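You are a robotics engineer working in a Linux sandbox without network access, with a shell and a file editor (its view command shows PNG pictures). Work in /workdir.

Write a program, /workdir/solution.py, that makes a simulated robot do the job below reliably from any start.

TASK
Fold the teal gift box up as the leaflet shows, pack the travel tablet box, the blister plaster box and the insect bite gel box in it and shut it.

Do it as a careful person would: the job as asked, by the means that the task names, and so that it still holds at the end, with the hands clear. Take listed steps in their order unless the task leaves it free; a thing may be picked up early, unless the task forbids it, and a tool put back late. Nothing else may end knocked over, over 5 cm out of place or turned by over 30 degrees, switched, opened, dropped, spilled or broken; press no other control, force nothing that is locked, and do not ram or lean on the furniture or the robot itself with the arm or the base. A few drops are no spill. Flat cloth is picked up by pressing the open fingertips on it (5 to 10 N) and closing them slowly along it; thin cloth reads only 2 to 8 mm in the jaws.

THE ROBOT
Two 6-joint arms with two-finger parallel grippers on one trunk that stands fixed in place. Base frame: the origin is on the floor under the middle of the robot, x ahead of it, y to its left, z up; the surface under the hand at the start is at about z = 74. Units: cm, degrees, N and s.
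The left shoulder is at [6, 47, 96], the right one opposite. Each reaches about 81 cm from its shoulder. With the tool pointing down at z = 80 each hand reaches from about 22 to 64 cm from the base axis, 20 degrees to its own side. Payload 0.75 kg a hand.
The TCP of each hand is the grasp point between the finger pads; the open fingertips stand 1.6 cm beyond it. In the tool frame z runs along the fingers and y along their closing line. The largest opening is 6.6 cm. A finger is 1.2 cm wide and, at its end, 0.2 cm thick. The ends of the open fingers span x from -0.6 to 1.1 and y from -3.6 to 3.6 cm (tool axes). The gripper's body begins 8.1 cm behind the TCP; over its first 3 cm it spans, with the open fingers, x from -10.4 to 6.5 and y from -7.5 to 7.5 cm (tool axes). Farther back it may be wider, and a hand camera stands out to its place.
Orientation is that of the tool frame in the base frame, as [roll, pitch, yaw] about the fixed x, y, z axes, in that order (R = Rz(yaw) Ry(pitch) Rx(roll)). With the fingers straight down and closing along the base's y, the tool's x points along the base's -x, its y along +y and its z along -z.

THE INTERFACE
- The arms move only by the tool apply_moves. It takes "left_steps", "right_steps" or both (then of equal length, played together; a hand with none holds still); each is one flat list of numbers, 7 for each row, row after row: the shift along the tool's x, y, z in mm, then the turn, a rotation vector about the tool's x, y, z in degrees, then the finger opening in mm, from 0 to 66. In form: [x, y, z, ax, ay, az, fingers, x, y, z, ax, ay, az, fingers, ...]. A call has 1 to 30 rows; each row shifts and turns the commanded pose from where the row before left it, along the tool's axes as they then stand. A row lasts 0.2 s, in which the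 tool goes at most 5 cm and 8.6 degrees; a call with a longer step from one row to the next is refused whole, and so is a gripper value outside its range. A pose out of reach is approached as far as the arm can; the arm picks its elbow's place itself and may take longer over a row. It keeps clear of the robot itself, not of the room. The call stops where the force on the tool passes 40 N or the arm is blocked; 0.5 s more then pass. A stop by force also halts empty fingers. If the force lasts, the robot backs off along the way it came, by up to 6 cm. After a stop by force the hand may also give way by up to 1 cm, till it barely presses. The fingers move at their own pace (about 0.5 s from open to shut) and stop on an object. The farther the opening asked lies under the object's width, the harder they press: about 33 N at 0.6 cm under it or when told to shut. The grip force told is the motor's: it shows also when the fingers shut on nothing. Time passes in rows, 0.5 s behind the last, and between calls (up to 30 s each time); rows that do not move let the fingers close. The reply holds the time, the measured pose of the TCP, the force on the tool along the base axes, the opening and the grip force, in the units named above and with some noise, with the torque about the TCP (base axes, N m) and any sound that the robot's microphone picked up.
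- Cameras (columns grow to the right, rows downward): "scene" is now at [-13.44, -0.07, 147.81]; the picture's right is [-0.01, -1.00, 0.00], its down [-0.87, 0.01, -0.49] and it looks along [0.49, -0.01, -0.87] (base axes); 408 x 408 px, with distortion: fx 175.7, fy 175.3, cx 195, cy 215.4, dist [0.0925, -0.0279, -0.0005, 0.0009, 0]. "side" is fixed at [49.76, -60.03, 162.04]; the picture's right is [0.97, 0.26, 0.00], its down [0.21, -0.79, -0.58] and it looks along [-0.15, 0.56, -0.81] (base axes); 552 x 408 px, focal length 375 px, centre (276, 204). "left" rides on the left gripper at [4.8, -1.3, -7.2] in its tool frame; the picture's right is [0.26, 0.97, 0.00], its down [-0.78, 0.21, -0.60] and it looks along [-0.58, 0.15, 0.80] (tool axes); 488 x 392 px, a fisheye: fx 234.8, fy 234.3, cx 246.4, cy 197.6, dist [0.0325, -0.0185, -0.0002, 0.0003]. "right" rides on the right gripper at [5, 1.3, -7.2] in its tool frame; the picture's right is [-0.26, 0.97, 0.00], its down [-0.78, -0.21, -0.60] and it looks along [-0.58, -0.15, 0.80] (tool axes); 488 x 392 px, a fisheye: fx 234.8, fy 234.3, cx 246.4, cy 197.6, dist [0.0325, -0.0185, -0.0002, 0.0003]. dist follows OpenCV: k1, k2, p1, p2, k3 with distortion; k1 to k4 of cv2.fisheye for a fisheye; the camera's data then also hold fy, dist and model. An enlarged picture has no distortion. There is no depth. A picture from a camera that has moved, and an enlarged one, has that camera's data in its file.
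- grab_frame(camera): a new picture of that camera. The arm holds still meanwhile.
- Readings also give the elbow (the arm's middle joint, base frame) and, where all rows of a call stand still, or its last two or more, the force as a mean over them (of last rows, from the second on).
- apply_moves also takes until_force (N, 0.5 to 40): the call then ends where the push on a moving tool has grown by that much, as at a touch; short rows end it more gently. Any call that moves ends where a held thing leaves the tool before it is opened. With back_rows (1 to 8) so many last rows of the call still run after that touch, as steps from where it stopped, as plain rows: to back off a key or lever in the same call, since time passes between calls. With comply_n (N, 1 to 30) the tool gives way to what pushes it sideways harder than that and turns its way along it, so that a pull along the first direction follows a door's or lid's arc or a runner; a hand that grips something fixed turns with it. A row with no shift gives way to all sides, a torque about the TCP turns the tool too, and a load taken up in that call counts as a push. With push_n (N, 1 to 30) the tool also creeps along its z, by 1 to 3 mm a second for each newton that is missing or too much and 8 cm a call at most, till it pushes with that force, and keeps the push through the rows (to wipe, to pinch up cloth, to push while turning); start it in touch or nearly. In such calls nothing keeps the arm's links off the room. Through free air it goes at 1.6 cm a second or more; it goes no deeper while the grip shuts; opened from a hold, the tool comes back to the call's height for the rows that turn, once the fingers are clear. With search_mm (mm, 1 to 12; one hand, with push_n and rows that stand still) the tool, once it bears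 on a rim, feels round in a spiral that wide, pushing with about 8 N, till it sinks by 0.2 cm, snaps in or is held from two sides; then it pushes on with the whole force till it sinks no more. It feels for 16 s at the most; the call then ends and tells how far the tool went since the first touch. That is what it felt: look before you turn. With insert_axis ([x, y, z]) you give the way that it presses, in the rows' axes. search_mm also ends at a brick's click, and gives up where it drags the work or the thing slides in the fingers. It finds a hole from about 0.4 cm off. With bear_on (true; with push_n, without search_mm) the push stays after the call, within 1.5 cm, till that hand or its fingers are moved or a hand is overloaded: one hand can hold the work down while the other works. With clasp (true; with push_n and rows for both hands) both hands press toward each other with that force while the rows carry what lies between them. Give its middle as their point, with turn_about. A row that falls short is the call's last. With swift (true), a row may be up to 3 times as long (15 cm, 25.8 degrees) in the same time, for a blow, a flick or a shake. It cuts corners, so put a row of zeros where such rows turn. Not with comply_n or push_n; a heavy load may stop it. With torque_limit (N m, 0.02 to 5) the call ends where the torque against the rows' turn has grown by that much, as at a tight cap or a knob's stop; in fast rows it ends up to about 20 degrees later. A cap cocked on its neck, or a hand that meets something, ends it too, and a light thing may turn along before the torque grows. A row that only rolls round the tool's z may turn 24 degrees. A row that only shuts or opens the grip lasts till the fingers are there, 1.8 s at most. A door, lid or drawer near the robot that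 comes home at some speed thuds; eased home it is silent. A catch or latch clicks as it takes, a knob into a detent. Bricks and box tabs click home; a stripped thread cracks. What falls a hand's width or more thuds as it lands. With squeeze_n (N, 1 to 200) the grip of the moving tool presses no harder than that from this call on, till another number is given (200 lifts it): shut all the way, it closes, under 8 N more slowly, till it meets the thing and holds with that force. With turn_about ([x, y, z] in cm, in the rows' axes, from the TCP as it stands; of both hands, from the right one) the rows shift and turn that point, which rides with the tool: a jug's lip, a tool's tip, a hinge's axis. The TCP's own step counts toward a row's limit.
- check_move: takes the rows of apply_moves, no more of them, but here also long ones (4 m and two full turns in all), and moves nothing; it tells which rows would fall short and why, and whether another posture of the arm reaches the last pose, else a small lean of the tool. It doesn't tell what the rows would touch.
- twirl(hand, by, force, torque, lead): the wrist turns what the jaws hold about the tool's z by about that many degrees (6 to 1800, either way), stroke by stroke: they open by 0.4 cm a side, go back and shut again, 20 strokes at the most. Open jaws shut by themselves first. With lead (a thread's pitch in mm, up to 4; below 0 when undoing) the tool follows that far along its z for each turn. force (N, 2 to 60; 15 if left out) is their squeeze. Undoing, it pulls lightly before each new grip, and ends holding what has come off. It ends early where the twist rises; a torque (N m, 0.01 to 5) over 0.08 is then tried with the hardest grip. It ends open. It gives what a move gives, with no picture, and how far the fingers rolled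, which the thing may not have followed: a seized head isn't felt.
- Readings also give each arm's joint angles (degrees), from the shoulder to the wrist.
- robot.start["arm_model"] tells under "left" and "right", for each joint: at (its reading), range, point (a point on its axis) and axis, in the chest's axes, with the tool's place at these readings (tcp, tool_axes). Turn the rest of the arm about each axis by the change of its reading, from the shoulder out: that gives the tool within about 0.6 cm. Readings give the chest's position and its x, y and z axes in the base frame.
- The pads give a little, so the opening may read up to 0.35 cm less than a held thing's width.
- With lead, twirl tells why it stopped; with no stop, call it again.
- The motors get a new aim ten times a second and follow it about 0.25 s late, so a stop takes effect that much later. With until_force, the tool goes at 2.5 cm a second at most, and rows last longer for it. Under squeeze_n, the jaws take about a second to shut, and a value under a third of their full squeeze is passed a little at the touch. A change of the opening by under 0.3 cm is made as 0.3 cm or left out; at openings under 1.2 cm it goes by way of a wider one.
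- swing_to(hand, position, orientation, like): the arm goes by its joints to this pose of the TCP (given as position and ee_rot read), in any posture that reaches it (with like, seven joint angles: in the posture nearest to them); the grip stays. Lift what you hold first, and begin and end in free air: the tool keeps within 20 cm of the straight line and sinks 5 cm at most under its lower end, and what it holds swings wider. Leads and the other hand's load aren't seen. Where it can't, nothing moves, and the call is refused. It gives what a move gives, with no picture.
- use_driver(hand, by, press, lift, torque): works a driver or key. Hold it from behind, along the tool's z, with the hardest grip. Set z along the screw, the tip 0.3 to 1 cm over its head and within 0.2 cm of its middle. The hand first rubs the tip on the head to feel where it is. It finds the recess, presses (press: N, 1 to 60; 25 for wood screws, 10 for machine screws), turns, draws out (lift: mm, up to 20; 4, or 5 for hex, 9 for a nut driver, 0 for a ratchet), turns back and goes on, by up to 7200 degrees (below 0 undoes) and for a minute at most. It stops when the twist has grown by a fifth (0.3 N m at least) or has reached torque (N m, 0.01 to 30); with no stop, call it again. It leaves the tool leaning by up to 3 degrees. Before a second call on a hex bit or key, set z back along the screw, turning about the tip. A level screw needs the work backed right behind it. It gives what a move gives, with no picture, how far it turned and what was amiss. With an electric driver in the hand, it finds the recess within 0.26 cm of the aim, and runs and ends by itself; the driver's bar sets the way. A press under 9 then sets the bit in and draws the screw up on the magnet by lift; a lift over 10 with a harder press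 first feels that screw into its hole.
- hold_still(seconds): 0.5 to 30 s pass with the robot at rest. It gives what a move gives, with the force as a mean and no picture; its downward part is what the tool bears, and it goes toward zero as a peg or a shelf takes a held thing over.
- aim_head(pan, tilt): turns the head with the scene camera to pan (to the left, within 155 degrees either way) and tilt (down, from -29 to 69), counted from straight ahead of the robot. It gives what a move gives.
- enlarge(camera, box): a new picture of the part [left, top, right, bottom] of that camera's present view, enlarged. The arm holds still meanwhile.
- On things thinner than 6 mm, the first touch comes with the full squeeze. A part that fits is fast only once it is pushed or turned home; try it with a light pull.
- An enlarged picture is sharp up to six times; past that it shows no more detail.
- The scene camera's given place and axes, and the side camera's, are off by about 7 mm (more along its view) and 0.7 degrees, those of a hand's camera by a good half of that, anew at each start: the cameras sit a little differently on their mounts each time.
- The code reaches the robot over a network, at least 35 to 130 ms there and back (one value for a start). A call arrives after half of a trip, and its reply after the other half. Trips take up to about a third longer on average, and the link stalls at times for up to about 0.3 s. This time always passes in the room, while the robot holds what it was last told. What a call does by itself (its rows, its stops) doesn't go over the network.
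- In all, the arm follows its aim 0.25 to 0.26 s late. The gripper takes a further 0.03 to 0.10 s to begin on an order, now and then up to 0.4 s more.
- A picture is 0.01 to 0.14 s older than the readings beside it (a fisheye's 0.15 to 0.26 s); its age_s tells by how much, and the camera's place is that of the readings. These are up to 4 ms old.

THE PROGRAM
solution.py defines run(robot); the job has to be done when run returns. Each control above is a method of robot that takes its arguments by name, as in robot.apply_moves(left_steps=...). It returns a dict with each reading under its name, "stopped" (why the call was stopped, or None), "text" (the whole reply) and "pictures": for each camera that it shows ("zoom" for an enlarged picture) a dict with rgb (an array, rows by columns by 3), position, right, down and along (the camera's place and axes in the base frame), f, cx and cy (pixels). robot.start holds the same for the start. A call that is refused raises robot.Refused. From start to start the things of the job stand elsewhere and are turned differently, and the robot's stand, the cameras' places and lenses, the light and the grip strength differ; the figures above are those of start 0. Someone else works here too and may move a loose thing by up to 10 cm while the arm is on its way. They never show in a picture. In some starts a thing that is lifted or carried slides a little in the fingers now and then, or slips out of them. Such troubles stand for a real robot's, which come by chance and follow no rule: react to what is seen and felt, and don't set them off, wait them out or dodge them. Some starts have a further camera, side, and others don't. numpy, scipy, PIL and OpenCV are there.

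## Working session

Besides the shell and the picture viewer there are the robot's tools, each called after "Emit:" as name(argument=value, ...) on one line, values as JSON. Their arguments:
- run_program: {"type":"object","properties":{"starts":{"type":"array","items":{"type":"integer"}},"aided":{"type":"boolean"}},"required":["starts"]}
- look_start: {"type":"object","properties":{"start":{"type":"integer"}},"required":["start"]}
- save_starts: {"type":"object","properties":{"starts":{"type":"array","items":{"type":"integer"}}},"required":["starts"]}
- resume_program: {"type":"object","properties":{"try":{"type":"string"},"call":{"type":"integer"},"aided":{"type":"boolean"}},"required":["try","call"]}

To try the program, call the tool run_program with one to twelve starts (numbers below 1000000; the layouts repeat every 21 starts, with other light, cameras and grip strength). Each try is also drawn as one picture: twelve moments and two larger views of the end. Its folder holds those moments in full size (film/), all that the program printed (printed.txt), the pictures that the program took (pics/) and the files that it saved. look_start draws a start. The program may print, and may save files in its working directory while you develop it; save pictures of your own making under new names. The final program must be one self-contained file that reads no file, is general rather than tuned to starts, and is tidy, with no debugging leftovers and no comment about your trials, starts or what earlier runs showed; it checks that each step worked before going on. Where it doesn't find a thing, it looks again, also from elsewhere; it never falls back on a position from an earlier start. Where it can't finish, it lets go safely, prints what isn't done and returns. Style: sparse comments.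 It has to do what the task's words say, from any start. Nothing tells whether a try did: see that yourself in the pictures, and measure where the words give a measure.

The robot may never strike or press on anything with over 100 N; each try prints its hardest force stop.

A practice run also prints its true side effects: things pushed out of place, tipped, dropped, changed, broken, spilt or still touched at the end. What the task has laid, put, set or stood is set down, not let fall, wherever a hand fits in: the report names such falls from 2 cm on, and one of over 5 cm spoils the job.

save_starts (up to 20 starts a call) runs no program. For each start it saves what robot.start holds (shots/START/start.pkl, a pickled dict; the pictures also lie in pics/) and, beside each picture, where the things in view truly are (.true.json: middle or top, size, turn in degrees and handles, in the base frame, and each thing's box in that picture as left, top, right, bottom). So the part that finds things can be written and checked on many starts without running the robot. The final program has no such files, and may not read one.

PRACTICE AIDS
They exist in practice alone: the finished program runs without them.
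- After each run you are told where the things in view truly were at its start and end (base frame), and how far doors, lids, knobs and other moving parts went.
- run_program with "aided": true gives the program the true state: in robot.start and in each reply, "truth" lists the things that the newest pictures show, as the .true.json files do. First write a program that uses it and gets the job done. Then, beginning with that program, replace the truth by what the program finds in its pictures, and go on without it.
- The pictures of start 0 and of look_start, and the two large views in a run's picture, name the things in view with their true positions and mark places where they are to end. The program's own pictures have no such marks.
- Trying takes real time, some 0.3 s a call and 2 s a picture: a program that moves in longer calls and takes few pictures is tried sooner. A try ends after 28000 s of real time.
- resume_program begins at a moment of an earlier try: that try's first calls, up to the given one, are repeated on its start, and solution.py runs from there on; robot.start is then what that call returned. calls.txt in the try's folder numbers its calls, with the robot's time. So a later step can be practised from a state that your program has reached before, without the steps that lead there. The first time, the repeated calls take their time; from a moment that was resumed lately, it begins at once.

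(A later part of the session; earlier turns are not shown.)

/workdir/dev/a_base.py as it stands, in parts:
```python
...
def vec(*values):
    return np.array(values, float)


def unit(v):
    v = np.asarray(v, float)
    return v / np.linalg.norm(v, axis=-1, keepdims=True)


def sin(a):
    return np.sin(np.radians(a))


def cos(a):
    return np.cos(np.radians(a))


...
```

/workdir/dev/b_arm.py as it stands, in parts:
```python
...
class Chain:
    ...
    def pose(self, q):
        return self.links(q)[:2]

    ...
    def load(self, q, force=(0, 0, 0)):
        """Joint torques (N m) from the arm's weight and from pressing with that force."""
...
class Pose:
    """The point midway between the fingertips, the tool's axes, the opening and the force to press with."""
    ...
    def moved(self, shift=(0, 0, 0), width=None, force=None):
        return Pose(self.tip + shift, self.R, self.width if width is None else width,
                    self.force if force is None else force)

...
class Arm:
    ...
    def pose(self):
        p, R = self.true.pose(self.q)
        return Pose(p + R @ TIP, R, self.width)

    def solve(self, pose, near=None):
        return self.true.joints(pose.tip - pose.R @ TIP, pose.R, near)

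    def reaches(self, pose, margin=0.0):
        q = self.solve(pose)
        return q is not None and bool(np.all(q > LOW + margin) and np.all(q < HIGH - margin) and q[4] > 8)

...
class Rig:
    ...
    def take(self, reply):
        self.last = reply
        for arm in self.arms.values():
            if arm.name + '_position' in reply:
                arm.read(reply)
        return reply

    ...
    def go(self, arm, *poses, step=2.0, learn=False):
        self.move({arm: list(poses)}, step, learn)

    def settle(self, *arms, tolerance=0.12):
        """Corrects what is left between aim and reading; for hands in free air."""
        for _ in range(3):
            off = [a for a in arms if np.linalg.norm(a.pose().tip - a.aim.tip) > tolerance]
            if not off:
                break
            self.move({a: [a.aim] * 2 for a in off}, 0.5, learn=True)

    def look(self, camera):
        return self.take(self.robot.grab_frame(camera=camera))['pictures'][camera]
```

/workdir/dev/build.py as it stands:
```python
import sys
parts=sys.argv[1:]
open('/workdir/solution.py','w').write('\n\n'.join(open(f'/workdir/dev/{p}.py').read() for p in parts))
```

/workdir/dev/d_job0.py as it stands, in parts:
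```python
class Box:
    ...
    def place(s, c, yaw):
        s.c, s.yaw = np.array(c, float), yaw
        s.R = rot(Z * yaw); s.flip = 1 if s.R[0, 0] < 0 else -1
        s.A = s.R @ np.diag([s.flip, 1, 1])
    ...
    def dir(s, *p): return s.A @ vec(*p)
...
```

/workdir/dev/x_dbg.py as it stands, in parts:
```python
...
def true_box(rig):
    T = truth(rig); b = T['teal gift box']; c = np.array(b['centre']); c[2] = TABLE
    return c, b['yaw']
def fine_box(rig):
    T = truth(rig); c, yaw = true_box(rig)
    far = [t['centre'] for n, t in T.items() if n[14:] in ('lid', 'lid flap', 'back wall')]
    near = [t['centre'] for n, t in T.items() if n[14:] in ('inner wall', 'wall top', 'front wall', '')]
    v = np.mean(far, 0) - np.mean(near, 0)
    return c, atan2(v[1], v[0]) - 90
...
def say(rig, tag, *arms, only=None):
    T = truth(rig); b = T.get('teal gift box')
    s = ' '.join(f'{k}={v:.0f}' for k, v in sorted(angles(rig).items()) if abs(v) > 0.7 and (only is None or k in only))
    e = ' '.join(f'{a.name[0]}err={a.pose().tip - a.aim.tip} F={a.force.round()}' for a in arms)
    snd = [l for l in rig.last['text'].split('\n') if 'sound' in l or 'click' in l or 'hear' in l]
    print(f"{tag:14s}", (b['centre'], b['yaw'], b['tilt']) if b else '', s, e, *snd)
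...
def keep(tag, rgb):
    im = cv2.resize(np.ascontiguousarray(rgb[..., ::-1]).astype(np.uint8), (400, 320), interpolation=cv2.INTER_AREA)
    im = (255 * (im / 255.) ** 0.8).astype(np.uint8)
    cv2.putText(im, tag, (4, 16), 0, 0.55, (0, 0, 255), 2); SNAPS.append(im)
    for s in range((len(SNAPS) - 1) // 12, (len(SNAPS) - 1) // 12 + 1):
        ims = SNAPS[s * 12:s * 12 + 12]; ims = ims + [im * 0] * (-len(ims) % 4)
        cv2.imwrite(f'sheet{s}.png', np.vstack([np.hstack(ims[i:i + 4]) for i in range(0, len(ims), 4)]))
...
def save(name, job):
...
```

View /workdir/start0/pics/000_scene.png

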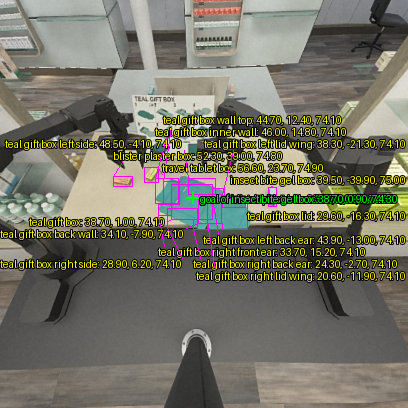

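View /workdir/start0/pics/000_side.png

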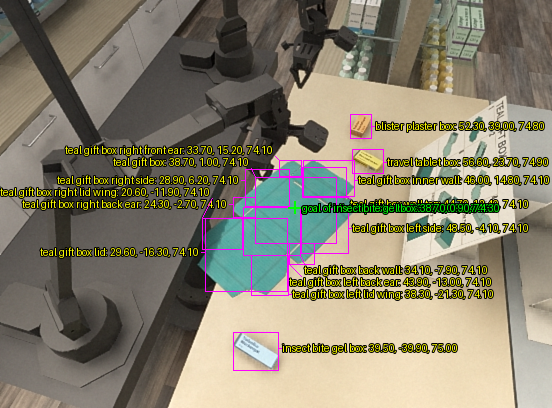

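```bash
cd /workdir && ls runs runs/007_start16 runs/009_start16 shots/16 && python3 - <<'E'
import json,glob
f=sorted(glob.glob('shots/16/pics/*scene*.true.json'))[0]
d=json.load(open(f))
print(type(d))
for t in (d if isinstance(d,list) else d['things']): print(t)
E
cat dev/e1.py; cat runs/009_start16/printed.txt | tail -30
```

```text
runs:
003_start0
004_start0
005_start2
005_start9
006_start2
007_start16
008_start16
009_start16
010_start2
011_start2

runs/007_start16:
cal.pkl
calls.txt
film
film.png
pics
printed.txt
solution.py

runs/009_start16:
calls.txt
film
film.png
pics
printed.txt
sheet0.png
solution.py

shots/16:
pics
start.pkl
<class 'dict'>
{'name': 'teal gift box', 'centre': [45.5, -2.2, 74.1], 'size': [17.3, 15.3, 0.3], 'yaw': -179.0, 'tilt': 0, 'foot_top_z': [74.0, 74.3], 'box': [174, 215, 204, 242]}
{'name': 'travel tablet box', 'centre': [44.4, 32.6, 74.9], 'size': [8.5, 4.0, 1.8], 'yaw': -141.0, 'tilt': 0, 'foot_top_z': [74.0, 75.8], 'box': [117, 226, 133, 241]}
{'name': 'teal gift box inside', 'top': [45.5, -2.3, 74.3], 'size': [14.6, 11.6], 'yaw': -179.0}
{'name': 'blister plaster box', 'centre': [69.4, 16.2, 74.8], 'size': [9.0, 4.2, 1.7], 'yaw': -66.0, 'tilt': 0, 'foot_top_z': [74.0, 75.7], 'box': [150, 198, 166, 205]}
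{'name': 'insect bite gel box', 'centre': [60.0, -39.3, 75.0], 'size': [10.0, 3.0, 2.0], 'yaw': -90.0, 'tilt': 0, 'foot_top_z': [74.0, 76.0], 'box': [237, 202, 255, 209]}
{'name': 'teal gift box inner wall', 'centre': [45.2, 13.3, 74.1], 'handles': [[45.2, 14.9, 74.1]], 'moves': 'turns', 'axis': [1.0, 0.02, 0.0], 'pivot': [45.3, 11.0, 74.1], 'now': 0.0, 'shut_open': [90.0, 0.0], 'box': [155, 219, 166, 243]}
{'name': 'teal gift box wall top', 'centre': [45.3, 10.6, 74.1], 'moves': 'turns', 'axis': [1.0, 0.02, 0.0], 'pivot': [45.3, 10.3, 74.1], 'now': -0.0, 'shut_open': [90.0, 0.0], 'box': [165, 219, 167, 243]}
{'name': 'teal gift box right front ear', 'centre': [34.3, 7.9, 74.1], 'handles': [[34.7, 10.2, 74.1]], 'moves': 'turns', 'axis': [1.0, 0.02, 0.0], 'pivot': [34.3, 5.0, 74.1], 'now': -0.0, 'shut_open': [90.0, 0.0], 'box': [164, 243, 176, 251]}
{'name': 'teal gift box front wall', 'centre': [45.3, 7.9, 74.1], 'moves': 'turns', 'axis': [1.0, 0.02, 0.0], 'pivot': [45.4, 5.5, 74.1], 'now': -0.0, 'shut_open': [90.0, 0.0], 'box': [166, 217, 175, 244]}
{'name': 'teal gift box right side', 'centre': [34.4, -2.4, 74.1], 'moves': 'turns', 'axis': [-0.02, 1.0, 0.0], 'pivot': [36.9, -2.3, 74.1], 'now': -0.0, 'shut_open': [90.0, 0.0], 'box': [176, 239, 204, 250]}
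{'name': 'teal gift box left front ear', 'centre': [56.4, 8.3, 74.1], 'handles': [[55.4, 10.5, 74.1]], 'moves': 'turns', 'axis': [1.0, 0.02, 0.0], 'pivot': [56.5, 5.3, 74.1], 'now': -0.0, 'shut_open': [90.0, 0.0], 'box': [165, 212, 175, 218]}
{'name': 'teal gift box left side', 'centre': [56.6, -2.0, 74.1], 'moves': 'turns', 'axis': [0.02, -1.0, 0.0], 'pivot': [54.2, -2.0, 74.1], 'now': 0.0, 'shut_open': [90.0, 0.0], 'box': [175, 210, 199, 217]}
{'name': 'teal gift box right back ear', 'centre': [34.6, -12.4, 74.1], 'handles': [[35.1, -14.4, 74.1]], 'moves': 'turns', 'axis': [-1.0, -0.02, 0.0], 'pivot': [34.5, -9.7, 74.1], 'now': 0.0, 'shut_open': [90.0, 0.0], 'box': [204, 239, 215, 247]}
{'name': 'teal gift box back wall', 'centre': [45.7, -12.2, 74.1], 'moves': 'turns', 'axis': [-1.0, -0.02, 0.0], 'pivot': [45.6, -9.8, 74.1], 'now': -0.0, 'shut_open': [90.0, 0.0], 'box': [200, 215, 213, 239]}
{'name': 'teal gift box right lid wing', 'centre': [35.8, -22.3, 74.1], 'handles': [[34.5, -23.4, 74.1]], 'moves': 'turns', 'axis': [-0.02, 1.0, 0.0], 'pivot': [37.6, -21.9, 74.1], 'now': 0.0, 'shut_open': [90.0, 0.0], 'box': [214, 236, 237, 244]}
{'name': 'teal gift box left back ear', 'centre': [56.7, -12.0, 74.1], 'handles': [[55.8, -14.1, 74.1]], 'moves': 'turns', 'axis': [-1.0, -0.02, 0.0], 'pivot': [56.8, -9.3, 74.1], 'now': 0.0, 'shut_open': [90.0, 0.0], 'box': [198, 209, 208, 215]}
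class Box:
    def __init__(s, c, yaw):
        s.place(c, yaw)
    def place(s, c, yaw):
        s.c, s.yaw = np.array(c, float), yaw
        s.R = rot(Z * yaw); s.flip = 1 if s.R[0, 0] < 0 else -1
        s.A = s.R @ np.diag([s.flip, 1, 1])
    def at(s, *p): return s.c + s.A @ vec(*p)
    def dir(s, *p): return s.A @ vec(*p)
    def pose(s, tip, z, x, width, finger=None):
        R = tool_frame(s.dir(*z), s.dir(*x)); t = s.at(*tip)
        if finger is not None: t = t - R[:, 1] * np.sign(R[:, 1] @ s.dir(*finger)) * width / 2
        return Pose(t, R, width)
class Job:
    def __init__(s, robot):
        s.rig = Rig(robot)
    def setup(s):
        rig = s.rig; s.box = box = Box(*fine_box(rig))
        s.front, s.back = (rig.arms['left'], rig.arms['right'])[::box.flip]
        P, N = flat_rim(); P = P @ box.R.T + box.c; N = N @ box.R.T
        for arm in rig.arms.values():
            sg = np.sign(arm.shoulder[1]); arm.park = Pose(vec(36, 33 * sg, 97), tool_frame(-Z, -X), 6.6)
            rig.swing(arm, arm.park)
        for arm in rig.arms.values():
            sg = np.sign(arm.shoulder[1]); shots, tips = [], []
            for dx, dy, h, tx, ty, turn in [(0, 10, 16, 0, 15, 0), (-6, 8, 10, 15, 0, -60), (2, 6, 9, 0, 35, -100), (2, 2, 10, 20, 40, -40), (-4, 0, 9, 10, 25, 50), (0, 8, 12, -5, 10, 90)]:
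                z = unit([np.tan(np.radians(tx)), -sg * np.tan(np.radians(ty)), -1])
                pose = Pose(box.c + vec(dx, sg * dy, h), tool_frame(z, rot(Z * turn * sg) @ -X), 6.6)
                while not arm.reaches(pose, 3): pose = pose.moved(unit((arm.shoulder - pose.tip) * [1, 1, 0]))
                rig.go(arm, pose, step=2.5, learn=True); e0 = arm.pose().tip - pose.tip
                v = View(rig.look(arm.name)); ct = camera_in_tool(v, arm.reading); f = fit_flat(v, P, N)
                tips += [(*x, ct) for x in fingertip_rays(v, arm.reading, arm.width)]
                if f: shots.append((arm.q, ct, *f))
                print(arm.name, e0, arm.q.round(), f is not None)
            m = calibrate(arm, shots, tips); print(arm.errors, np.abs(m).mean(0), arm.trim)
            arm.aim = arm.pose(); rig.go(arm, arm.park, step=2.5, learn=True)
def run(robot):
    job = Job(Counter(robot)); job.setup(); save('cal', job)
    rig, box, F, B = job.rig, job.box, job.front, job.back
    hold = lambda h: box.pose((0, -5, h), (0, sin(40), -cos(40)), (0, 1, 0), 6.6)
    rig.go(F, hold(8), hold(1.5)); rig.settle(F); rig.go(F, hold(-0.4), step=0.4); say(rig, 'hold', F)
    lift = lambda u, h, t=22: box.pose((u, 3, h), (-sin(t), 0, -cos(t)), (0, -1, 0), 6.6, (1, 0, 0))
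    rig.go(B, lift(14.5, 10), lift(14.5, 1.2)); rig.settle(B); say(rig, 'over', B)
    rig.go(B, lift(14.5, -0.2), step=0.3); say(rig, 'down', B)
    for u in (13.8, 13.3, 12.9, 12.5):
        rig.go(B, lift(u, -0.2), step=0.2); say(rig, f'in {u}', B)
    keep('in', rig.look(B.name)['rgb']); snap(rig, 'in', box.at(8, 0, 0), camera='scene')
    for a in (10, 20, 35, 50, 70, 90):
        rig.go(B, lift(8.65 + 3.8 * cos(a), 3.8 * sin(a)), step=0.4); say(rig, f'arc {a}', B)
    keep('90', rig.look(B.name)['rgb']); snap(rig, '90', box.at(8, 0, 0), camera='scene')
    for a in (90, 115, 140):
        rig.go(B, lift(8.65 + 3.8 * cos(a), 3.8 * sin(a)), step=0.6); say(rig, f'arc {a}', B)
        rig.go(B, *[lift(8.65 + 3.8 * cos(b), 3.8 * sin(b)) for b in range(a, 20, -20)], step=1); say(rig, f'back', B)
    rig.take(robot.hold_still(seconds=10)); say(rig, 'wait')
drag           ([47.3, -2.5, 74.1], -180.0, 0)  lerr=[ 0.37 -0.39  0.93] F=[-12.   8.   8.]
over           ([47.3, -2.5, 74.1], -180.0, 0)  rerr=[-0.25 -0.01 -0.1 ] F=[-1.  0. -8.]
down           ([47.3, -2.5, 74.1], -180.0, 0)  rerr=[-0.06  0.16  0.09] F=[-1. -2.  5.]
in 13.8        ([47.3, -2.5, 74.1], -180.0, 0)  rerr=[-0.19 -0.05 -0.1 ] F=[ -7. -11.   3.]
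in 13.3        ([47.3, -2.5, 74.1], -180.0, 0)  rerr=[-0.21 -0.01 -0.04] F=[ -9. -11.   3.]
in 12.9        ([47.3, -2.5, 74.1], -180.0, 0)  rerr=[-0.24 -0.04 -0.06] F=[ -8. -12.   4.]
in 12.5        ([47.4, -2.5, 74.1], -179.0, 0)  rerr=[-0.41 -0.07 -0.24] F=[-10. -12.   4.]
arc 10         ([47.5, -2.4, 74.2], -178.0, 0) RS=4 rerr=[-0.4  -0.08 -0.53] F=[ -2.  -0. -10.]
arc 20         ([47.7, -2.4, 74.1], -178.0, 0) RS=1 rerr=[-0.11  0.05 -0.19] F=[ 0.  1. -9.]
arc 35         ([47.7, -2.4, 74.1], -178.0, 0) RS=1 rerr=[-0.23 -0.1  -0.11] F=[-2.  0. -8.]
arc 50         ([47.7, -2.4, 74.1], -178.0, 0) RS=1 rerr=[-0.14 -0.06 -0.09] F=[ 0.  2. -9.]
arc 70         ([47.7, -2.4, 74.1], -178.0, 0) RS=1 rerr=[-0.26 -0.   -0.12] F=[ -8. -12.   2.]
arc 90         ([47.7, -2.4, 74.1], -178.0, 0) RS=1 rerr=[-0.27 -0.07 -0.08] F=[ -9. -12.   3.]
arc 90         ([47.7, -2.4, 74.1], -178.0, 0) RS=1 rerr=[-0.16 -0.02 -0.12] F=[ -9. -12.   3.]
back           ([47.7, -2.4, 74.1], -178.0, 0) RS=1 rerr=[-0.03  0.11 -0.  ] F=[1. 2. 5.]
arc 115        ([47.7, -2.4, 74.1], -178.0, 0) RS=1 rerr=[-0.22 -0.13 -0.13] F=[-10. -12.   3.]
back           ([47.7, -2.4, 74.1], -178.0, 0) RS=1 rerr=[-0.15  0.03 -0.04] F=[1. 2. 5.]
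arc 140        ([47.7, -2.4, 74.1], -178.0, 0) RS=1 rerr=[-0.28 -0.03 -0.14] F=[-10. -12.   4.]
back           ([47.7, -2.4, 74.1], -178.0, 0) RS=1 rerr=[-0.03 -0.   -0.09] F=[3. 3. 5.]
wait           ([47.7, -2.4, 74.1], -178.0, 0) RS=1 
```

```bash
cd /workdir && cat > dev/e2.py <<'E'
def run(robot):
    job = load('007_start16/cal', robot)
    rig, box, F, B = job.rig, job.box, job.front, job.back
    hold = lambda h, f=0, u=0: box.pose((u, -5.0, h), (0, sin(45), -cos(45)), (0, -1, 0), 6.6).moved(force=-f * Z)
    rig.go(F, hold(8), hold(1.5)); rig.settle(F); rig.go(F, hold(0.45), hold(0.45, 15), step=0.4); say(rig, 'hold', F)
    rig.go(F, hold(0.45, 15, 3.0), step=0.3); say(rig, 'drag', F)
    rig.go(F, F.pose().moved(force=-15 * Z), step=0.3); say(rig, 'stay', F)
    box.place(*fine_box(rig))
    def where():
        p = B.pose(); c, yaw = true_box(rig); t = p.tip + p.R[:, 1] * np.sign(p.R[:, 1] @ box.dir(1, 0, 0)) * p.width / 2
        return box.A.T @ (t - c)
    lift = lambda u, h, t=35: box.pose((u, 4, h), (-sin(t), 0, -cos(t)), (0, 1, 0), 6.6, (1, 0, 0))
    rig.go(B, lift(15.5, 10), lift(15.5, 1.2)); rig.settle(B); say(rig, 'over', B)
    rig.go(B, lift(15.0, -1.4), lift(12.0, -1.4), step=0.4); say(rig, f'under {where()}', B)
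    keep('in', rig.look(B.name)['rgb'])
    save('under', job)
    arc = lambda a: lift(8.65 + 3.2 * cos(a) + 0.15 * sin(a), 0.1 + 3.2 * sin(a) - 0.15 * cos(a))
    for a in (0, 5, 10, 15, 20):
        rig.go(B, arc(a), step=0.3); say(rig, f'arc {a} {where()}', B)
    keep('20', rig.look(B.name)['rgb'])
    for a in (20, 45, 70, 90, 115, 135):
        rig.go(B, *[arc(b) for b in range(0, a + 1, 5)], step=0.6); say(rig, f'arc {a} {where()}', B)
        keep(f'{a}', rig.look(B.name)['rgb'])
        rig.go(B, *[arc(b) for b in range(a, -6, -5)], step=1); say(rig, f'back {where()}', B)
    rig.take(robot.hold_still(seconds=10)); say(rig, 'wait')
    rig.take(robot.hold_still(seconds=30)); say(rig, 'wait')
E
python3 dev/build.py a_base b_arm c_see x_dbg d_job0 e2
```

```text
(no output)
```

Emit:
resume_program(try="007_start16", call=28, aided=true)

```text
start 16: the program crashed; ended at 50 s after 0 calls; force stops 0; side effects: none; picture: runs/012_start16/film.png
truly, at the start (base frame, cm): teal gift box middle [45.5, -2.2, 74.1], turned -179.0 degrees; travel tablet box middle [44.4, 32.6, 74.9], turned -141.0 degrees; teal gift box inside top [45.5, -2.3, 74.3], turned -179.0 degrees; blister plaster box middle [69.4, 16.2, 74.8], turned -66.0 degrees; insect bite gel box middle [60.0, -39.3, 75.0], turned -90.0 degrees; teal gift box inner wall middle [45.2, 13.3, 74.1], turned to 0.0 degrees (shut 90.0, open 0.0); teal gift box wall top middle [45.3, 10.6, 74.1], turned to -0.0 degrees (shut 90.0, open 0.0); teal gift box right front ear middle [34.3, 7.9, 74.1], turned to -0.0 degrees (shut 90.0, open 0.0); teal gift box front wall middle [45.3, 7.9, 74.1], turned to -0.0 degrees (shut 90.0, open 0.0); teal gift box right side middle [34.4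, -2.4, 74.1], turned to -0.0 degrees (shut 90.0, open 0.0); teal gift box left front ear middle [56.4, 8.3, 74.1], turned to -0.0 degrees (shut 90.0, open 0.0); teal gift box left side middle [56.6, -2.0, 74.1], turned to 0.0 degrees (shut 90.0, open 0.0); teal gift box right back ear middle [34.6, -12.4, 74.1], turned to 0.0 degrees (shut 90.0, open 0.0); teal gift box back wall middle [45.7, -12.2, 74.1], turned to -0.0 degrees (shut 90.0, open 0.0); teal gift box right lid wing middle [35.8, -22.3, 74.1], turned to 0.0 degrees (shut 90.0, open 0.0); teal gift box left back ear middle [56.7, -12.0, 74.1], turned to 0.0 degrees (shut 90.0, open 0.0)
truly, at the end (base frame, cm): teal gift box middle [45.5, -2.2, 74.1], turned -179.0 degrees; travel tablet box middle [44.4, 32.6, 74.9], turned -141.0 degrees; teal gift box inside top [45.5, -2.3, 74.3], turned -179.0 degrees; blister plaster box middle [69.4, 16.2, 74.8], turned -66.0 degrees; insect bite gel box middle [60.0, -39.3, 75.0], turned -90.0 degrees; teal gift box lid flap middle [46.0, -30.9, 74.1], turned to 0.0 degrees (shut 90.0, open 0.0); teal gift box right lid wing middle [35.8, -22.3, 74.1], turned to 0.0 degrees (shut 90.0, open 0.0); teal gift box lid middle [45.8, -21.8, 74.1], turned to 0.0 degrees (shut 90.0, open 0.0); teal gift box right back ear middle [34.6, -12.4, 74.1], turned to 0.0 degrees (shut 90.0, open 0.0); teal gift box inner wall middle [45.2, 13.3, 74.1], turned to 0.0 degrees (shut 90.0, open 0.0); teal gift box left lid wing middle [55.9, -21.9, 74.1], turned to 0.0 degrees (shut 90.0, open 0.0); teal gift box back wall middle [45.7, -12.2, 74.1], turned to -0.0 degrees (shut 90.0, open 0.0); teal gift box wall top middle [45.3, 10.6, 74.1], turned to -0.0 degrees (shut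 90.0, open 0.0); teal gift box right front ear middle [34.3, 7.9, 74.1], turned to -0.0 degrees (shut 90.0, open 0.0); teal gift box front wall middle [45.3, 7.9, 74.1], turned to -0.0 degrees (shut 90.0, open 0.0); teal gift box left back ear middle [56.7, -12.0, 74.1], turned to 0.0 degrees (shut 90.0, open 0.0)
truly, parts that move: teal gift box inner wall turns from 90 (shut) to 0 (open) degrees: 0 at the start, 0 to 0 on the way, 0 at the end; teal gift box wall top turns from 90 (shut) to 0 (open) degrees: -0 at the start, -0 to -0 on the way, -0 at the end; teal gift box right front ear turns from 90 (shut) to 0 (open) degrees: -0 at the start, -0 to -0 on the way, -0 at the end; teal gift box front wall turns from 90 (shut) to 0 (open) degrees: -0 at the start, -0 to -0 on the way, -0 at the end; teal gift box right side turns from 90 (shut) to 0 (open) degrees: -0 at the start, -0 to -0 on the way, -0 at the end; teal gift box left front ear turns from 90 (shut) to 0 (open) degrees: -0 at the start, -0 to -0 on the way, -0 at the end; teal gift box left side turns from 90 (shut) to 0 (open) degrees: 0 at the start, 0 to 0 on the way, 0 at the end; teal gift box right back ear turns from 90 (shut) to 0 (open) degrees: 0 at the start, 0 to 0 on the way, 0 at the end
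Traceback (most recent call last):
  File "solution.py", line 522, in run
    rig.go(F, hold(8), hold(1.5)); rig.settle(F); rig.go(F, hold(0.45), hold(0.45, 15), step=0.4); say(rig, 'hold', F)
    ~~~~~~^^^^^^^^^^^^^^^^^^^^^^^
  File "solution.py", line 255, in go
    self.move({arm: list(poses)}, step, learn)
    ~~~~~~~~~^^^^^^^^^^^^^^^^^^^^^^^^^^^^^^^^^
  File "solution.py", line 229, in move
    size = max(max(np.linalg.norm(g.tip - at[a].tip), np.linalg.norm(rotvec(at[a].R.T @ g.R)) / 2.5,
  File "solution.py", line 230, in <genexpr>
    np.linalg.norm(g.force - at[a].force) / 10)
                             ^^^^^^^^^^^
AttributeError: 'Pose' object has no attribute 'force'
```

```bash
cd /workdir && sed -i "s|job = load('007_start16/cal', robot)|job = Job(Counter(robot)); job.setup(); save('cal', job)|" dev/e2.py && python3 dev/build.py a_base b_arm c_see x_dbg d_job0 e2
```

```text
(no output)
```

Emit:
run_program(starts=[16], aided=true)

```text
start 16: the program ran to its end; ended at 172 s after 65 calls; force stops 0; side effects: travel box is still touched; picture: runs/013_start16/film.png
truly, at the start (base frame, cm): teal gift box middle [45.5, -2.2, 74.1], turned -179.0 degrees; travel tablet box middle [44.4, 32.6, 74.9], turned -141.0 degrees; teal gift box inside top [45.5, -2.3, 74.3], turned -179.0 degrees; blister plaster box middle [69.4, 16.2, 74.8], turned -66.0 degrees; insect bite gel box middle [60.0, -39.3, 75.0], turned -90.0 degrees; teal gift box inner wall middle [45.2, 13.3, 74.1], turned to 0.0 degrees (shut 90.0, open 0.0); teal gift box wall top middle [45.3, 10.6, 74.1], turned to -0.0 degrees (shut 90.0, open 0.0); teal gift box right front ear middle [34.3, 7.9, 74.1], turned to -0.0 degrees (shut 90.0, open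 0.0); teal gift box front wall middle [45.3, 7.9, 74.1], turned to -0.0 degrees (shut 90.0, open 0.0); teal gift box right side middle [34.4, -2.4, 74.1], turned to -0.0 degrees (shut 90.0, open 0.0); teal gift box left front ear middle [56.4, 8.3, 74.1], turned to -0.0 degrees (shut 90.0, open 0.0); teal gift box left side middle [56.6, -2.0, 74.1], turned to 0.0 degrees (shut 90.0, open 0.0); teal gift box right back ear middle [34.6, -12.4, 74.1], turned to 0.0 degrees (shut 90.0, open 0.0); teal gift box back wall middle [45.7, -12.2, 74.1], turned to -0.0 degrees (shut 90.0, open 0.0); teal gift box right lid wing middle [35.8, -22.3, 74.1], turned to 0.0 degrees (shut 90.0, open 0.0); teal gift box left back ear middle [56.7, -12.0, 74.1], turned to 0.0 degrees (shut 90.0, open 0.0)
truly, at the end (base frame, cm): teal gift box middle [45.4, -0.8, 74.1], turned -169.0 degrees; travel tablet box middle [44.4, 32.6, 74.9], turned -141.0 degrees; teal gift box inside top [45.4, -1.0, 74.3], turned -169.0 degrees; blister plaster box middle [69.4, 16.2, 74.8], turned -66.0 degrees; insect bite gel box middle [60.0, -39.3, 75.0], turned -90.0 degrees; teal gift box right side middle [34.8, -2.9, 75.3], turned to 28.3 degrees (shut 90.0, open 0.0); teal gift box front wall middle [43.5, 9.1, 74.2], turned to 0.8 degrees (shut 90.0, open 0.0); teal gift box wall top middle [43.0, 11.8, 74.2], turned to 0.0 degrees (shut 90.0, open 0.0); teal gift box right back ear middle [36.7, -12.7, 75.3], turned to 0.0 degrees (shut 90.0, open 0.0); teal gift box inner wall middle [42.5, 14.4, 74.3], turned to 0.0 degrees (shut 90.0, open 0.0); teal gift box right front ear middle [32.9, 7.2, 75.3], turned to 0.0 degrees (shut 90.0, open 0.0); teal gift box left front ear middle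 [54.3, 11.3, 74.2], turned to 1.2 degrees (shut 90.0, open 0.0); teal gift box left side middle [56.3, 1.2, 74.2], turned to 0.0 degrees (shut 90.0, open 0.0); teal gift box back wall middle [47.3, -10.7, 74.1], turned to -0.0 degrees (shut 90.0, open 0.0); teal gift box right lid wing middle [39.3, -22.3, 74.2], turned to 0.0 degrees (shut 90.0, open 0.0); teal gift box left back ear middle [58.1, -8.6, 74.2], turned to 0.0 degrees (shut 90.0, open 0.0)
truly, parts that move: teal gift box inner wall turns from 90 (shut) to 0 (open) degrees: 0 at the start, 0 to 0 on the way, 0 at the end; teal gift box wall top turns from 90 (shut) to 0 (open) degrees: -0 at the start, -0 to -0 on the way, 0 at the end; teal gift box right front ear turns from 90 (shut) to 0 (open) degrees: -0 at the start, -0 to -0 on the way, 0 at the end; teal gift box front wall turns from 90 (shut) to 0 (open) degrees: -0 at the start, -0 to 2.5 on the way, 0.8 at the end; teal gift box right side turns from 90 (shut) to 0 (open) degrees: -0 at the start, -0 to 59.3 on the way, 28.3 at the end; teal gift box left front ear turns from 90 (shut) to 0 (open) degrees: -0 at the start, -0 to 2.4 on the way, 1.2 at the end; teal gift box left side turns from 90 (shut) to 0 (open) degrees: 0 at the start, 0 to 0 on the way, 0 at the end; teal gift box right back ear turns from 90 (shut) to 0 (open) degrees: 0 at the start, 0 to 0 on the way, 0 at the end
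.0, 0)  lerr=[0.74 0.55 0.09] F=[14. -6.  6.]
stay           ([43.6, -1.7, 74.1], -177.0, 0)  lerr=[ 0.01 -0.01 -0.02] F=[ 8. -9.  5.]
over           ([43.6, -1.7, 74.1], -177.0, 0)  rerr=[ 0.03  0.04 -0.09] F=[ -3. -11.   7.]
under [12.06  4.01 -1.5 ] ([43.6, -1.7, 74.1], -177.0, 0)  rerr=[-0.06 -0.02 -0.09] F=[ -6. -11.   5.]
CHECKPOINT under call 38
arc 0 [12.16  4.13 -0.6 ] ([43.6, -1.7, 74.2], -177.0, 0) RS=9 rerr=[-0.29 -0.14 -0.57] F=[  3.  13. -13.]
arc 5 [12.22  4.26 -0.52] ([43.6, -1.7, 74.2], -177.0, 0) RS=9 rerr=[-0.34 -0.24 -0.78] F=[ -2.  -2. -12.]
arc 10 [12.16  4.25 -0.25] ([43.6, -1.7, 74.2], -177.0, 0) BW=-1 RS=12 rerr=[-0.3  -0.23 -0.78] F=[ -2.  -1. -13.]
arc 15 [12.14  4.23  0.07] ([43.6, -1.7, 74.3], -177.0, 1) BW=-1 FW=1 RS=13 lfe=1 rerr=[-0.33 -0.2  -0.75] F=[ -1.   3. -14.]
arc 20 [12.15  4.2   0.2 ] ([43.6, -1.7, 74.4], -177.0, 2) BW=-1 FW=2 RS=14 lfe=2 rerr=[-0.41 -0.17 -0.89] F=[ -3.   0. -13.]
arc 20 [12.31  4.28  0.35] ([43.8, -1.6, 74.4], -177.0, 2) BW=-1 FW=2 RS=13 lfe=2 rerr=[-0.38 -0.17 -0.73] F=[ -0.   2. -13.]
back [12.31  4.26 -0.66] ([43.8, -1.5, 74.2], -177.0, 0) FW=1 RS=5 lfe=1 rerr=[-0.27 -0.06 -0.34] F=[ -8. -12.   5.]
arc 45 [12.1   4.39  1.28] ([43.9, -1.4, 74.5], -177.0, 3) BW=-1 FW=2 RS=22 lfe=2 rerr=[-0.74 -0.08 -1.01] F=[ -6.  -3. -13.]
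back [12.3   4.35 -0.46] ([44.0, -1.3, 74.2], -177.0, 0) FW=1 RS=8 lfe=1 rerr=[-0.05  0.03 -0.14] F=[ -6. -10.   6.]
arc 70 [10.94  4.27  2.42] ([44.1, -1.3, 74.2], -176.0, 1) BW=-1 FW=1 RS=46 lfe=1 rerr=[-0.53  0.12 -0.66] F=[ -6.  -3. -10.]
back [12.31  4.36 -0.38] ([44.1, -1.3, 74.2], -176.0, 0) FW=1 RS=21 lfe=1 rerr=[ 0.04 -0.   -0.06] F=[ -5. -10.   6.]
arc 90 [10.16  4.38  2.79] ([44.3, -1.2, 74.2], -175.0, 0) FW=1 RS=57 lfe=1 rerr=[-0.63  0.09 -0.53] F=[-12. -16.   4.]
back [12.54  4.45 -0.45] ([44.4, -1.2, 74.1], -175.0, 0) FW=1 RS=27 lfe=1 rerr=[ 0.1   0.02 -0.12] F=[ -5. -11.   6.]
arc 115 [9.67 4.71 2.57] ([45.3, -0.9, 74.1], -170.0, 0) FW=1 RS=59 lfe=1 rerr=[-0.48  0.02 -0.53] F=[-12. -14.   4.]
back [13.55  4.74 -0.49] ([45.4, -0.8, 74.1], -169.0, 0) FW=1 RS=30 lfe=1 rerr=[ 0.11  0.07 -0.17] F=[-5. -9.  5.]
arc 135 [8.27 4.74 2.29] ([45.4, -0.8, 74.1], -169.0, 0) FW=1 RS=30 lfe=1 rerr=[ 0.05  0.07 -0.18] F=[ -8. -11.   5.]
back [13.53  4.64 -0.43] ([45.4, -0.8, 74.1], -169.0, 0) FW=1 RS=28 lfe=1 rerr=[ 0.13  0.18 -0.1 ] F=[-4. -9.  6.]
wait           ([45.4, -0.8, 74.1], -169.0, 0) FW=1 RS=28 lfe=1 
wait           ([45.4, -0.8, 74.1], -169.0, 0) FW=1 RS=28 lfe=1
```

```bash
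cd /workdir && tail -28 runs/013_start16/printed.txt | head -8
```

```text
right [-0.05 -0.02 -0.03] [ 38.  40.  67.  12.  72. 126.] True
[ 0.54 -0.04 -0.07 -0.53 -1.36 -3.22 -0.22  0.01 -0.   -0.12 -0.11 -0.02  0.04 -0.07  0.5  -0.08 -1.08 -0.03 -0.2   0.05] [0.23 0.28 0.09 0.31 0.29 0.35] {1: array([ 0.06, -0.01, -0.1 , -0.07,  0.02,  0.32]), -1: array([-0.  , -0.07,  0.22,  0.14,  0.17, -0.1 ])}
CHECKPOINT cal call 28
hold           ([45.5, -2.2, 74.1], -179.0, 0)  lerr=[ 0.11 -0.08  0.08] F=[ 6. -4. 10.]
drag           ([43.6, -1.7, 74.1], -178.0, 0)  lerr=[0.74 0.55 0.09] F=[14. -6.  6.]
stay           ([43.6, -1.7, 74.1], -177.0, 0)  lerr=[ 0.01 -0.01 -0.02] F=[ 8. -9.  5.]
over           ([43.6, -1.7, 74.1], -177.0, 0)  rerr=[ 0.03  0.04 -0.09] F=[ -3. -11.   7.]
under [12.06  4.01 -1.5 ] ([43.6, -1.7, 74.1], -177.0, 0)  rerr=[-0.06 -0.02 -0.09] F=[ -6. -11.   5.]
```

View /workdir/runs/013_start16/sheet0.png

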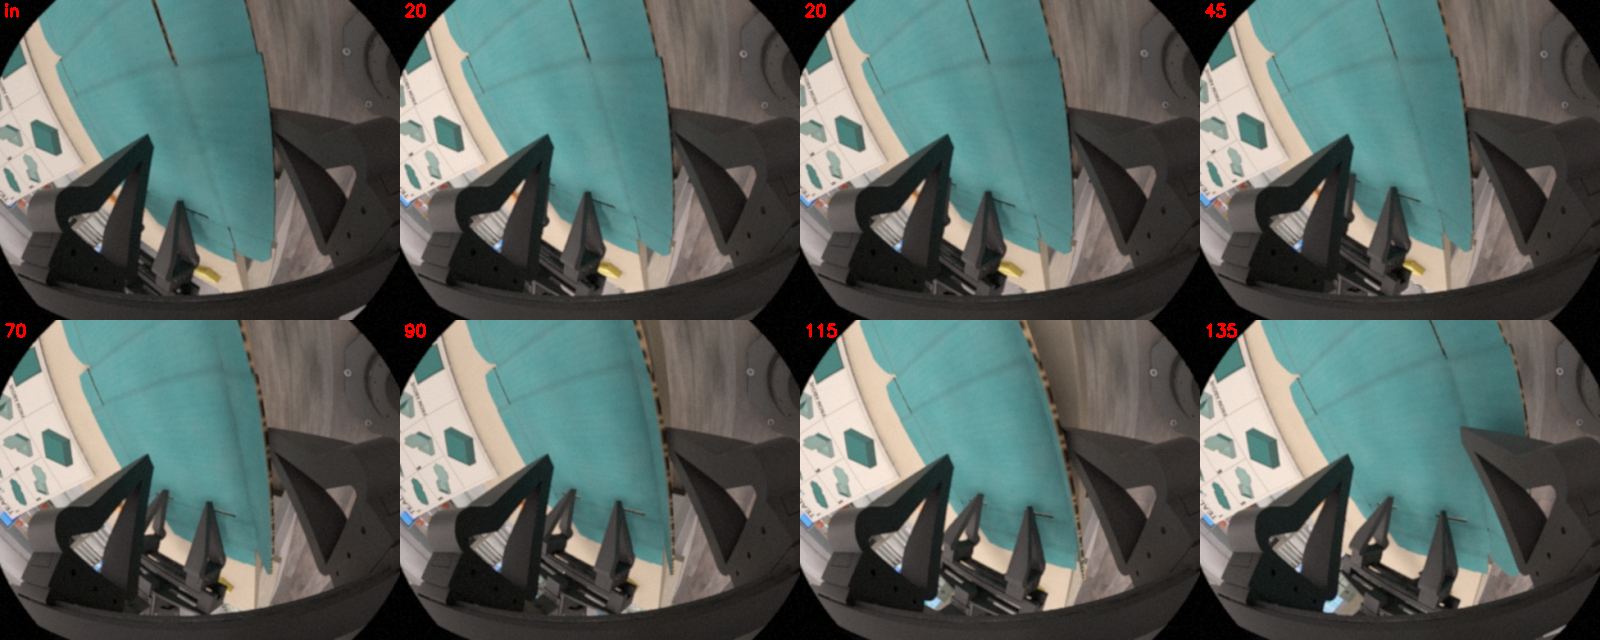

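View /workdir/runs/013_start16/film.png

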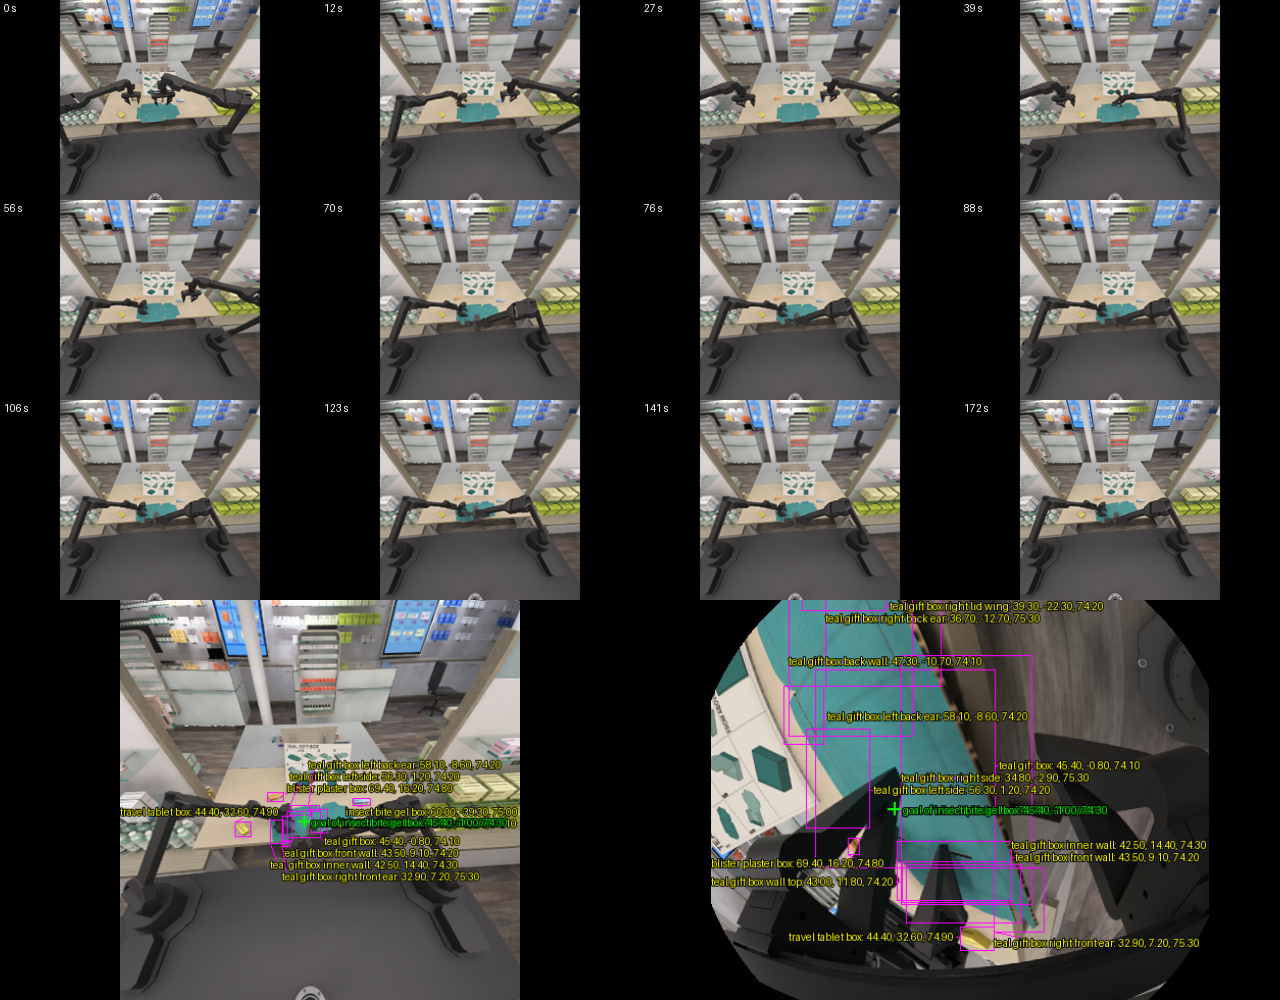

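```bash
cd /workdir
cat > dev/e2.py <<'E'
def run(robot):
    job = load('010_start2/cal', robot)
    rig, box, F, B = job.rig, job.box, job.front, job.back
    print(box.c, box.yaw)
    def straddle(I, O, f=0, v=0.0, lean=20):
        I, O = vec(8.65 + I[0], v, I[1]), vec(8.65 + O[0], v, O[1])
        y = unit(O - I); z = np.cross(y, Y) * -1
        z = z * np.sign(-z[2]); z = z * cos(lean) - Y * sin(lean)
        p = box.pose((I + O) / 2 + Z * 0.5 * sin(lean), z, (0, -1, 0), np.linalg.norm(O - I) - 0.14)
        return p.moved(force=-f * Z)
    def where():
        p = B.pose(); c, yaw = true_box(rig); y = p.R[:, 1] * np.sign(p.R[:, 1] @ box.dir(1, 0, 0)) * (p.width / 2 + 0.07)
        low = Z * 0.5 * abs(p.R[2, 0])
        return ' '.join(str((box.A.T @ (p.tip - low + s * y - c) - vec(8.65, 0, 0))[[0, 2]]) for s in (-1, 1)) + f' w={p.width} g={rig.last[B.name + "_gripper_force"]}'
    s0 = straddle((-1.3, 0.2), (5.4, 0.0))
    for sx in (1, -1):
        p = Pose(s0.tip, s0.R @ np.diag([sx, sx, 1]), 6.6); print(sx, B.solve(p), B.reaches(p))
    global flipx
    base = straddle
    def straddle(*a, **k):
        p = base(*a, **k)
        return p if B.reaches(s0, 2) else Pose(p.tip, p.R @ np.diag([-1, -1, 1]), p.width, p.force)
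    s1 = straddle((-1.3, 0.2), (5.4, 0.0))
    rig.go(B, s1.moved(8 * Z), s1.moved(1 * Z)); rig.settle(B)
    rig.go(B, s1, s1.moved(force=-14 * Z), step=0.3); say(rig, 'down ' + where(), B)
    keep('down', rig.look(B.name)['rgb'])
    rig.go(B, straddle((-1.3, 0.2), (4.8, 0.0), 14), straddle((-0.9, 0.2), (4.8, 0.0), 14), step=0.1); say(rig, 'close ' + where(), B)
    keep('close', rig.look(B.name)['rgb'])
    save('closed', job)
    arc = lambda a, d: straddle((-d, 0.2), (4.8 * cos(a), 4.8 * sin(a)), 16)
    for a, d in ((3, 0.8), (6, 0.7), (12, 0.6), (20, 0.5), (30, 0.4), (40, 0.4), (48, 0.4)):
        rig.go(B, arc(a, d), step=0.3); say(rig, f'arc {a} ' + where(), B)
        if a in (12, 40): keep(str(a), rig.look(B.name)['rgb'])
    rig.go(B, B.aim.moved(width=6.6)); rig.go(B, B.aim.moved(4 * Z, force=0 * Z)); say(rig, 'rest')
E
python3 dev/build.py a_base b_arm c_see x_dbg d_job0 e2; grep -n "CHECKPOINT" runs/010_start2/printed.txt
```

```text
15:CHECKPOINT cal call 28
25:CHECKPOINT held call 41
```

Emit:
resume_program(try="010_start2", call=28, aided=true)

```text
start 2: the program ran to its end; ended at 82 s after 19 calls; force stops 0; side effects: none; picture: runs/014_start2/film.png
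truly, at the start (base frame, cm): teal gift box middle [46.1, -2.9, 74.1], turned -172.0 degrees; travel tablet box middle [46.4, 24.7, 74.9], turned -97.0 degrees; teal gift box inside top [46.1, -3.1, 74.3], turned -172.0 degrees; blister plaster box middle [56.5, 35.1, 74.8], turned 12.0 degrees; insect bite gel box middle [62.9, -39.7, 75.0], turned 103.0 degrees; teal gift box inner wall middle [43.9, 12.4, 74.1], turned to 0.0 degrees (shut 90.0, open 0.0); teal gift box wall top middle [44.3, 9.8, 74.1], turned to -0.0 degrees (shut 90.0, open 0.0); teal gift box front wall middle [44.7, 7.1, 74.1], turned to -0.0 degrees (shut 90.0, open 0.0); teal gift box right front ear middle [33.7, 5.7, 74.1], turned to -0.0 degrees (shut 90.0, open 0.0); teal gift box left front ear middle [55.6, 8.8, 74.1], turned to -0.0 degrees (shut 90.0, open 0.0); teal gift box right back ear middle [36.5, -14.4, 74.1], turned to 0.0 degrees (shut 90.0, open 0.0); teal gift box right side middle [35.1, -4.4, 74.1], turned to 0.0 degrees (shut 90.0, open 0.0); teal gift box right lid wing middle [38.9, -24.0, 74.1], turned to 0.0 degrees (shut 90.0, open 0.0); teal gift box back wall middle [47.4, -12.9, 74.1], turned to -0.0 degrees (shut 90.0, open 0.0); teal gift box left side middle [57.0, -1.4, 74.1], turned to 0.0 degrees (shut 90.0, open 0.0); teal gift box lid middle [48.8, -22.4, 74.1], turned to 0.0 degrees (shut 90.0, open 0.0)
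truly, at the end (base frame, cm): teal gift box middle [46.0, -2.9, 74.2], turned -172.0 degrees; travel tablet box middle [46.4, 24.7, 74.9], turned -97.0 degrees; teal gift box inside top [46.0, -3.1, 74.3], turned -172.0 degrees; blister plaster box middle [56.5, 35.1, 74.8], turned 12.0 degrees; insect bite gel box middle [62.9, -39.7, 75.0], turned 103.0 degrees; teal gift box right side middle [35.0, -4.5, 74.2], turned to 0.1 degrees (shut 90.0, open 0.0); teal gift box right back ear middle [36.5, -14.4, 74.2], turned to 0.1 degrees (shut 90.0, open 0.0); teal gift box right front ear middle [33.5, 5.6, 74.2], turned to 0.1 degrees (shut 90.0, open 0.0); teal gift box back wall middle [47.4, -12.9, 74.2], turned to -0.0 degrees (shut 90.0, open 0.0); teal gift box front wall middle [44.5, 7.1, 74.2], turned to 0.4 degrees (shut 90.0, open 0.0); teal gift box wall top middle [44.1, 9.8, 74.2], turned to -0.0 degrees (shut 90.0, open 0.0); teal gift box right lid wing middle [38.9, -24.1, 74.2], turned to 0.0 degrees (shut 90.0, open 0.0); teal gift box inner wall middle [43.7, 12.4, 74.2], turned to -0.0 degrees (shut 90.0, open 0.0); teal gift box left side middle [56.9, -1.3, 74.2], turned to 0.0 degrees (shut 90.0, open 0.0); teal gift box lid middle [48.8, -22.3, 74.1], turned to 0.0 degrees (shut 90.0, open 0.0); teal gift box left back ear middle [58.3, -11.2, 74.2], turned to 0.0 degrees (shut 90.0, open 0.0)
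truly, parts that move: teal gift box inner wall turns from 90 (shut) to 0 (open) degrees: 0 at the start, 0 to 0 on the way, -0 at the end; teal gift box wall top turns from 90 (shut) to 0 (open) degrees: -0 at the start, -0 to -0 on the way, -0 at the end; teal gift box front wall turns from 90 (shut) to 0 (open) degrees: -0 at the start, -0 to 0.4 on the way, 0.4 at the end; teal gift box right front ear turns from 90 (shut) to 0 (open) degrees: -0 at the start, -0 to 0.1 on the way, 0.1 at the end; teal gift box left front ear turns from 90 (shut) to 0 (open) degrees: -0 at the start, -0 to -0 on the way, -0 at the end; teal gift box right back ear turns from 90 (shut) to 0 (open) degrees: 0 at the start, 0 to 0.1 on the way, 0.1 at the end; teal gift box right side turns from 90 (shut) to 0 (open) degrees: 0 at the start, 0 to 11.9 on the way, 0.1 at the end; teal gift box right lid wing turns from 90 (shut) to 0 (open) degrees: 0 at the start, 0 to 0 on the way, 0 at the end
[46.1 -2.9 74. ] -172.13469427940538
1 [ 50.23  40.67  92.98  21.09  34.22 113.08] True
-1 [ 51.19  41.15  91.    19.97  35.29 -64.75] True
down [-1.34  0.31] [5.35 0.07] w=6.55 g=0.1 ([46.1, -2.8, 74.1], -172.0, 0)  rerr=[0.05 0.09 0.09] F=[-3. -3. 11.]
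close [-1.13  0.29] [4.75 0.05] w=5.74 g=4.4 ([46.0, -2.9, 74.1], -172.0, 0)  rerr=[0.04 0.02 0.07] F=[8. 9. 7.]
CHECKPOINT closed call 36
arc 3 [-1.04  0.29] [4.69 0.29] w=5.59 g=6.2 ([46.0, -2.9, 74.1], -172.0, 0) RS=3 rerr=[ 0.08 -0.02  0.07] F=[-7. -6. 13.]
arc 6 [-1.07  0.3 ] [4.65 0.56] w=5.59 g=5.8 ([46.0, -2.9, 74.1], -172.0, 0) RS=6 rerr=[0.15 0.   0.08] F=[-7. -7. 12.]
arc 12 [-0.93  0.32] [4.56 1.08] w=5.4 g=6.8 ([46.0, -2.9, 74.1], -172.0, 0) RS=12 rerr=[ 0.14 -0.    0.1 ] F=[-8. -7. 13.]
arc 20 [-0.88  0.35] [4.24 1.72] w=5.16 g=0.0 ([46.0, -2.9, 74.1], -172.0, 0)  rerr=[0.23 0.02 0.11] F=[-9. -7. 12.]
arc 30 [-1.01  0.33] [3.5  2.41] w=4.82 g=0.0 ([45.8, -2.9, 74.1], -172.0, 0)  rerr=[ 0.34 -0.04  0.06] F=[-9. -7. 13.]
arc 40 [-1.03  0.33] [3.07 3.09] w=4.8 g=0.1 ([45.8, -2.9, 74.1], -172.0, 0)  rerr=[ 0.33 -0.07  0.05] F=[-11.  -9.  13.]
arc 48 [-1.05  0.38] [2.57 3.65] w=4.75 g=0.0 ([45.8, -2.9, 74.1], -172.0, 0)  rerr=[ 0.36 -0.06  0.09] F=[-13. -11.  16.]
rest           ([46.0, -2.9, 74.2], -172.0, 0)
```

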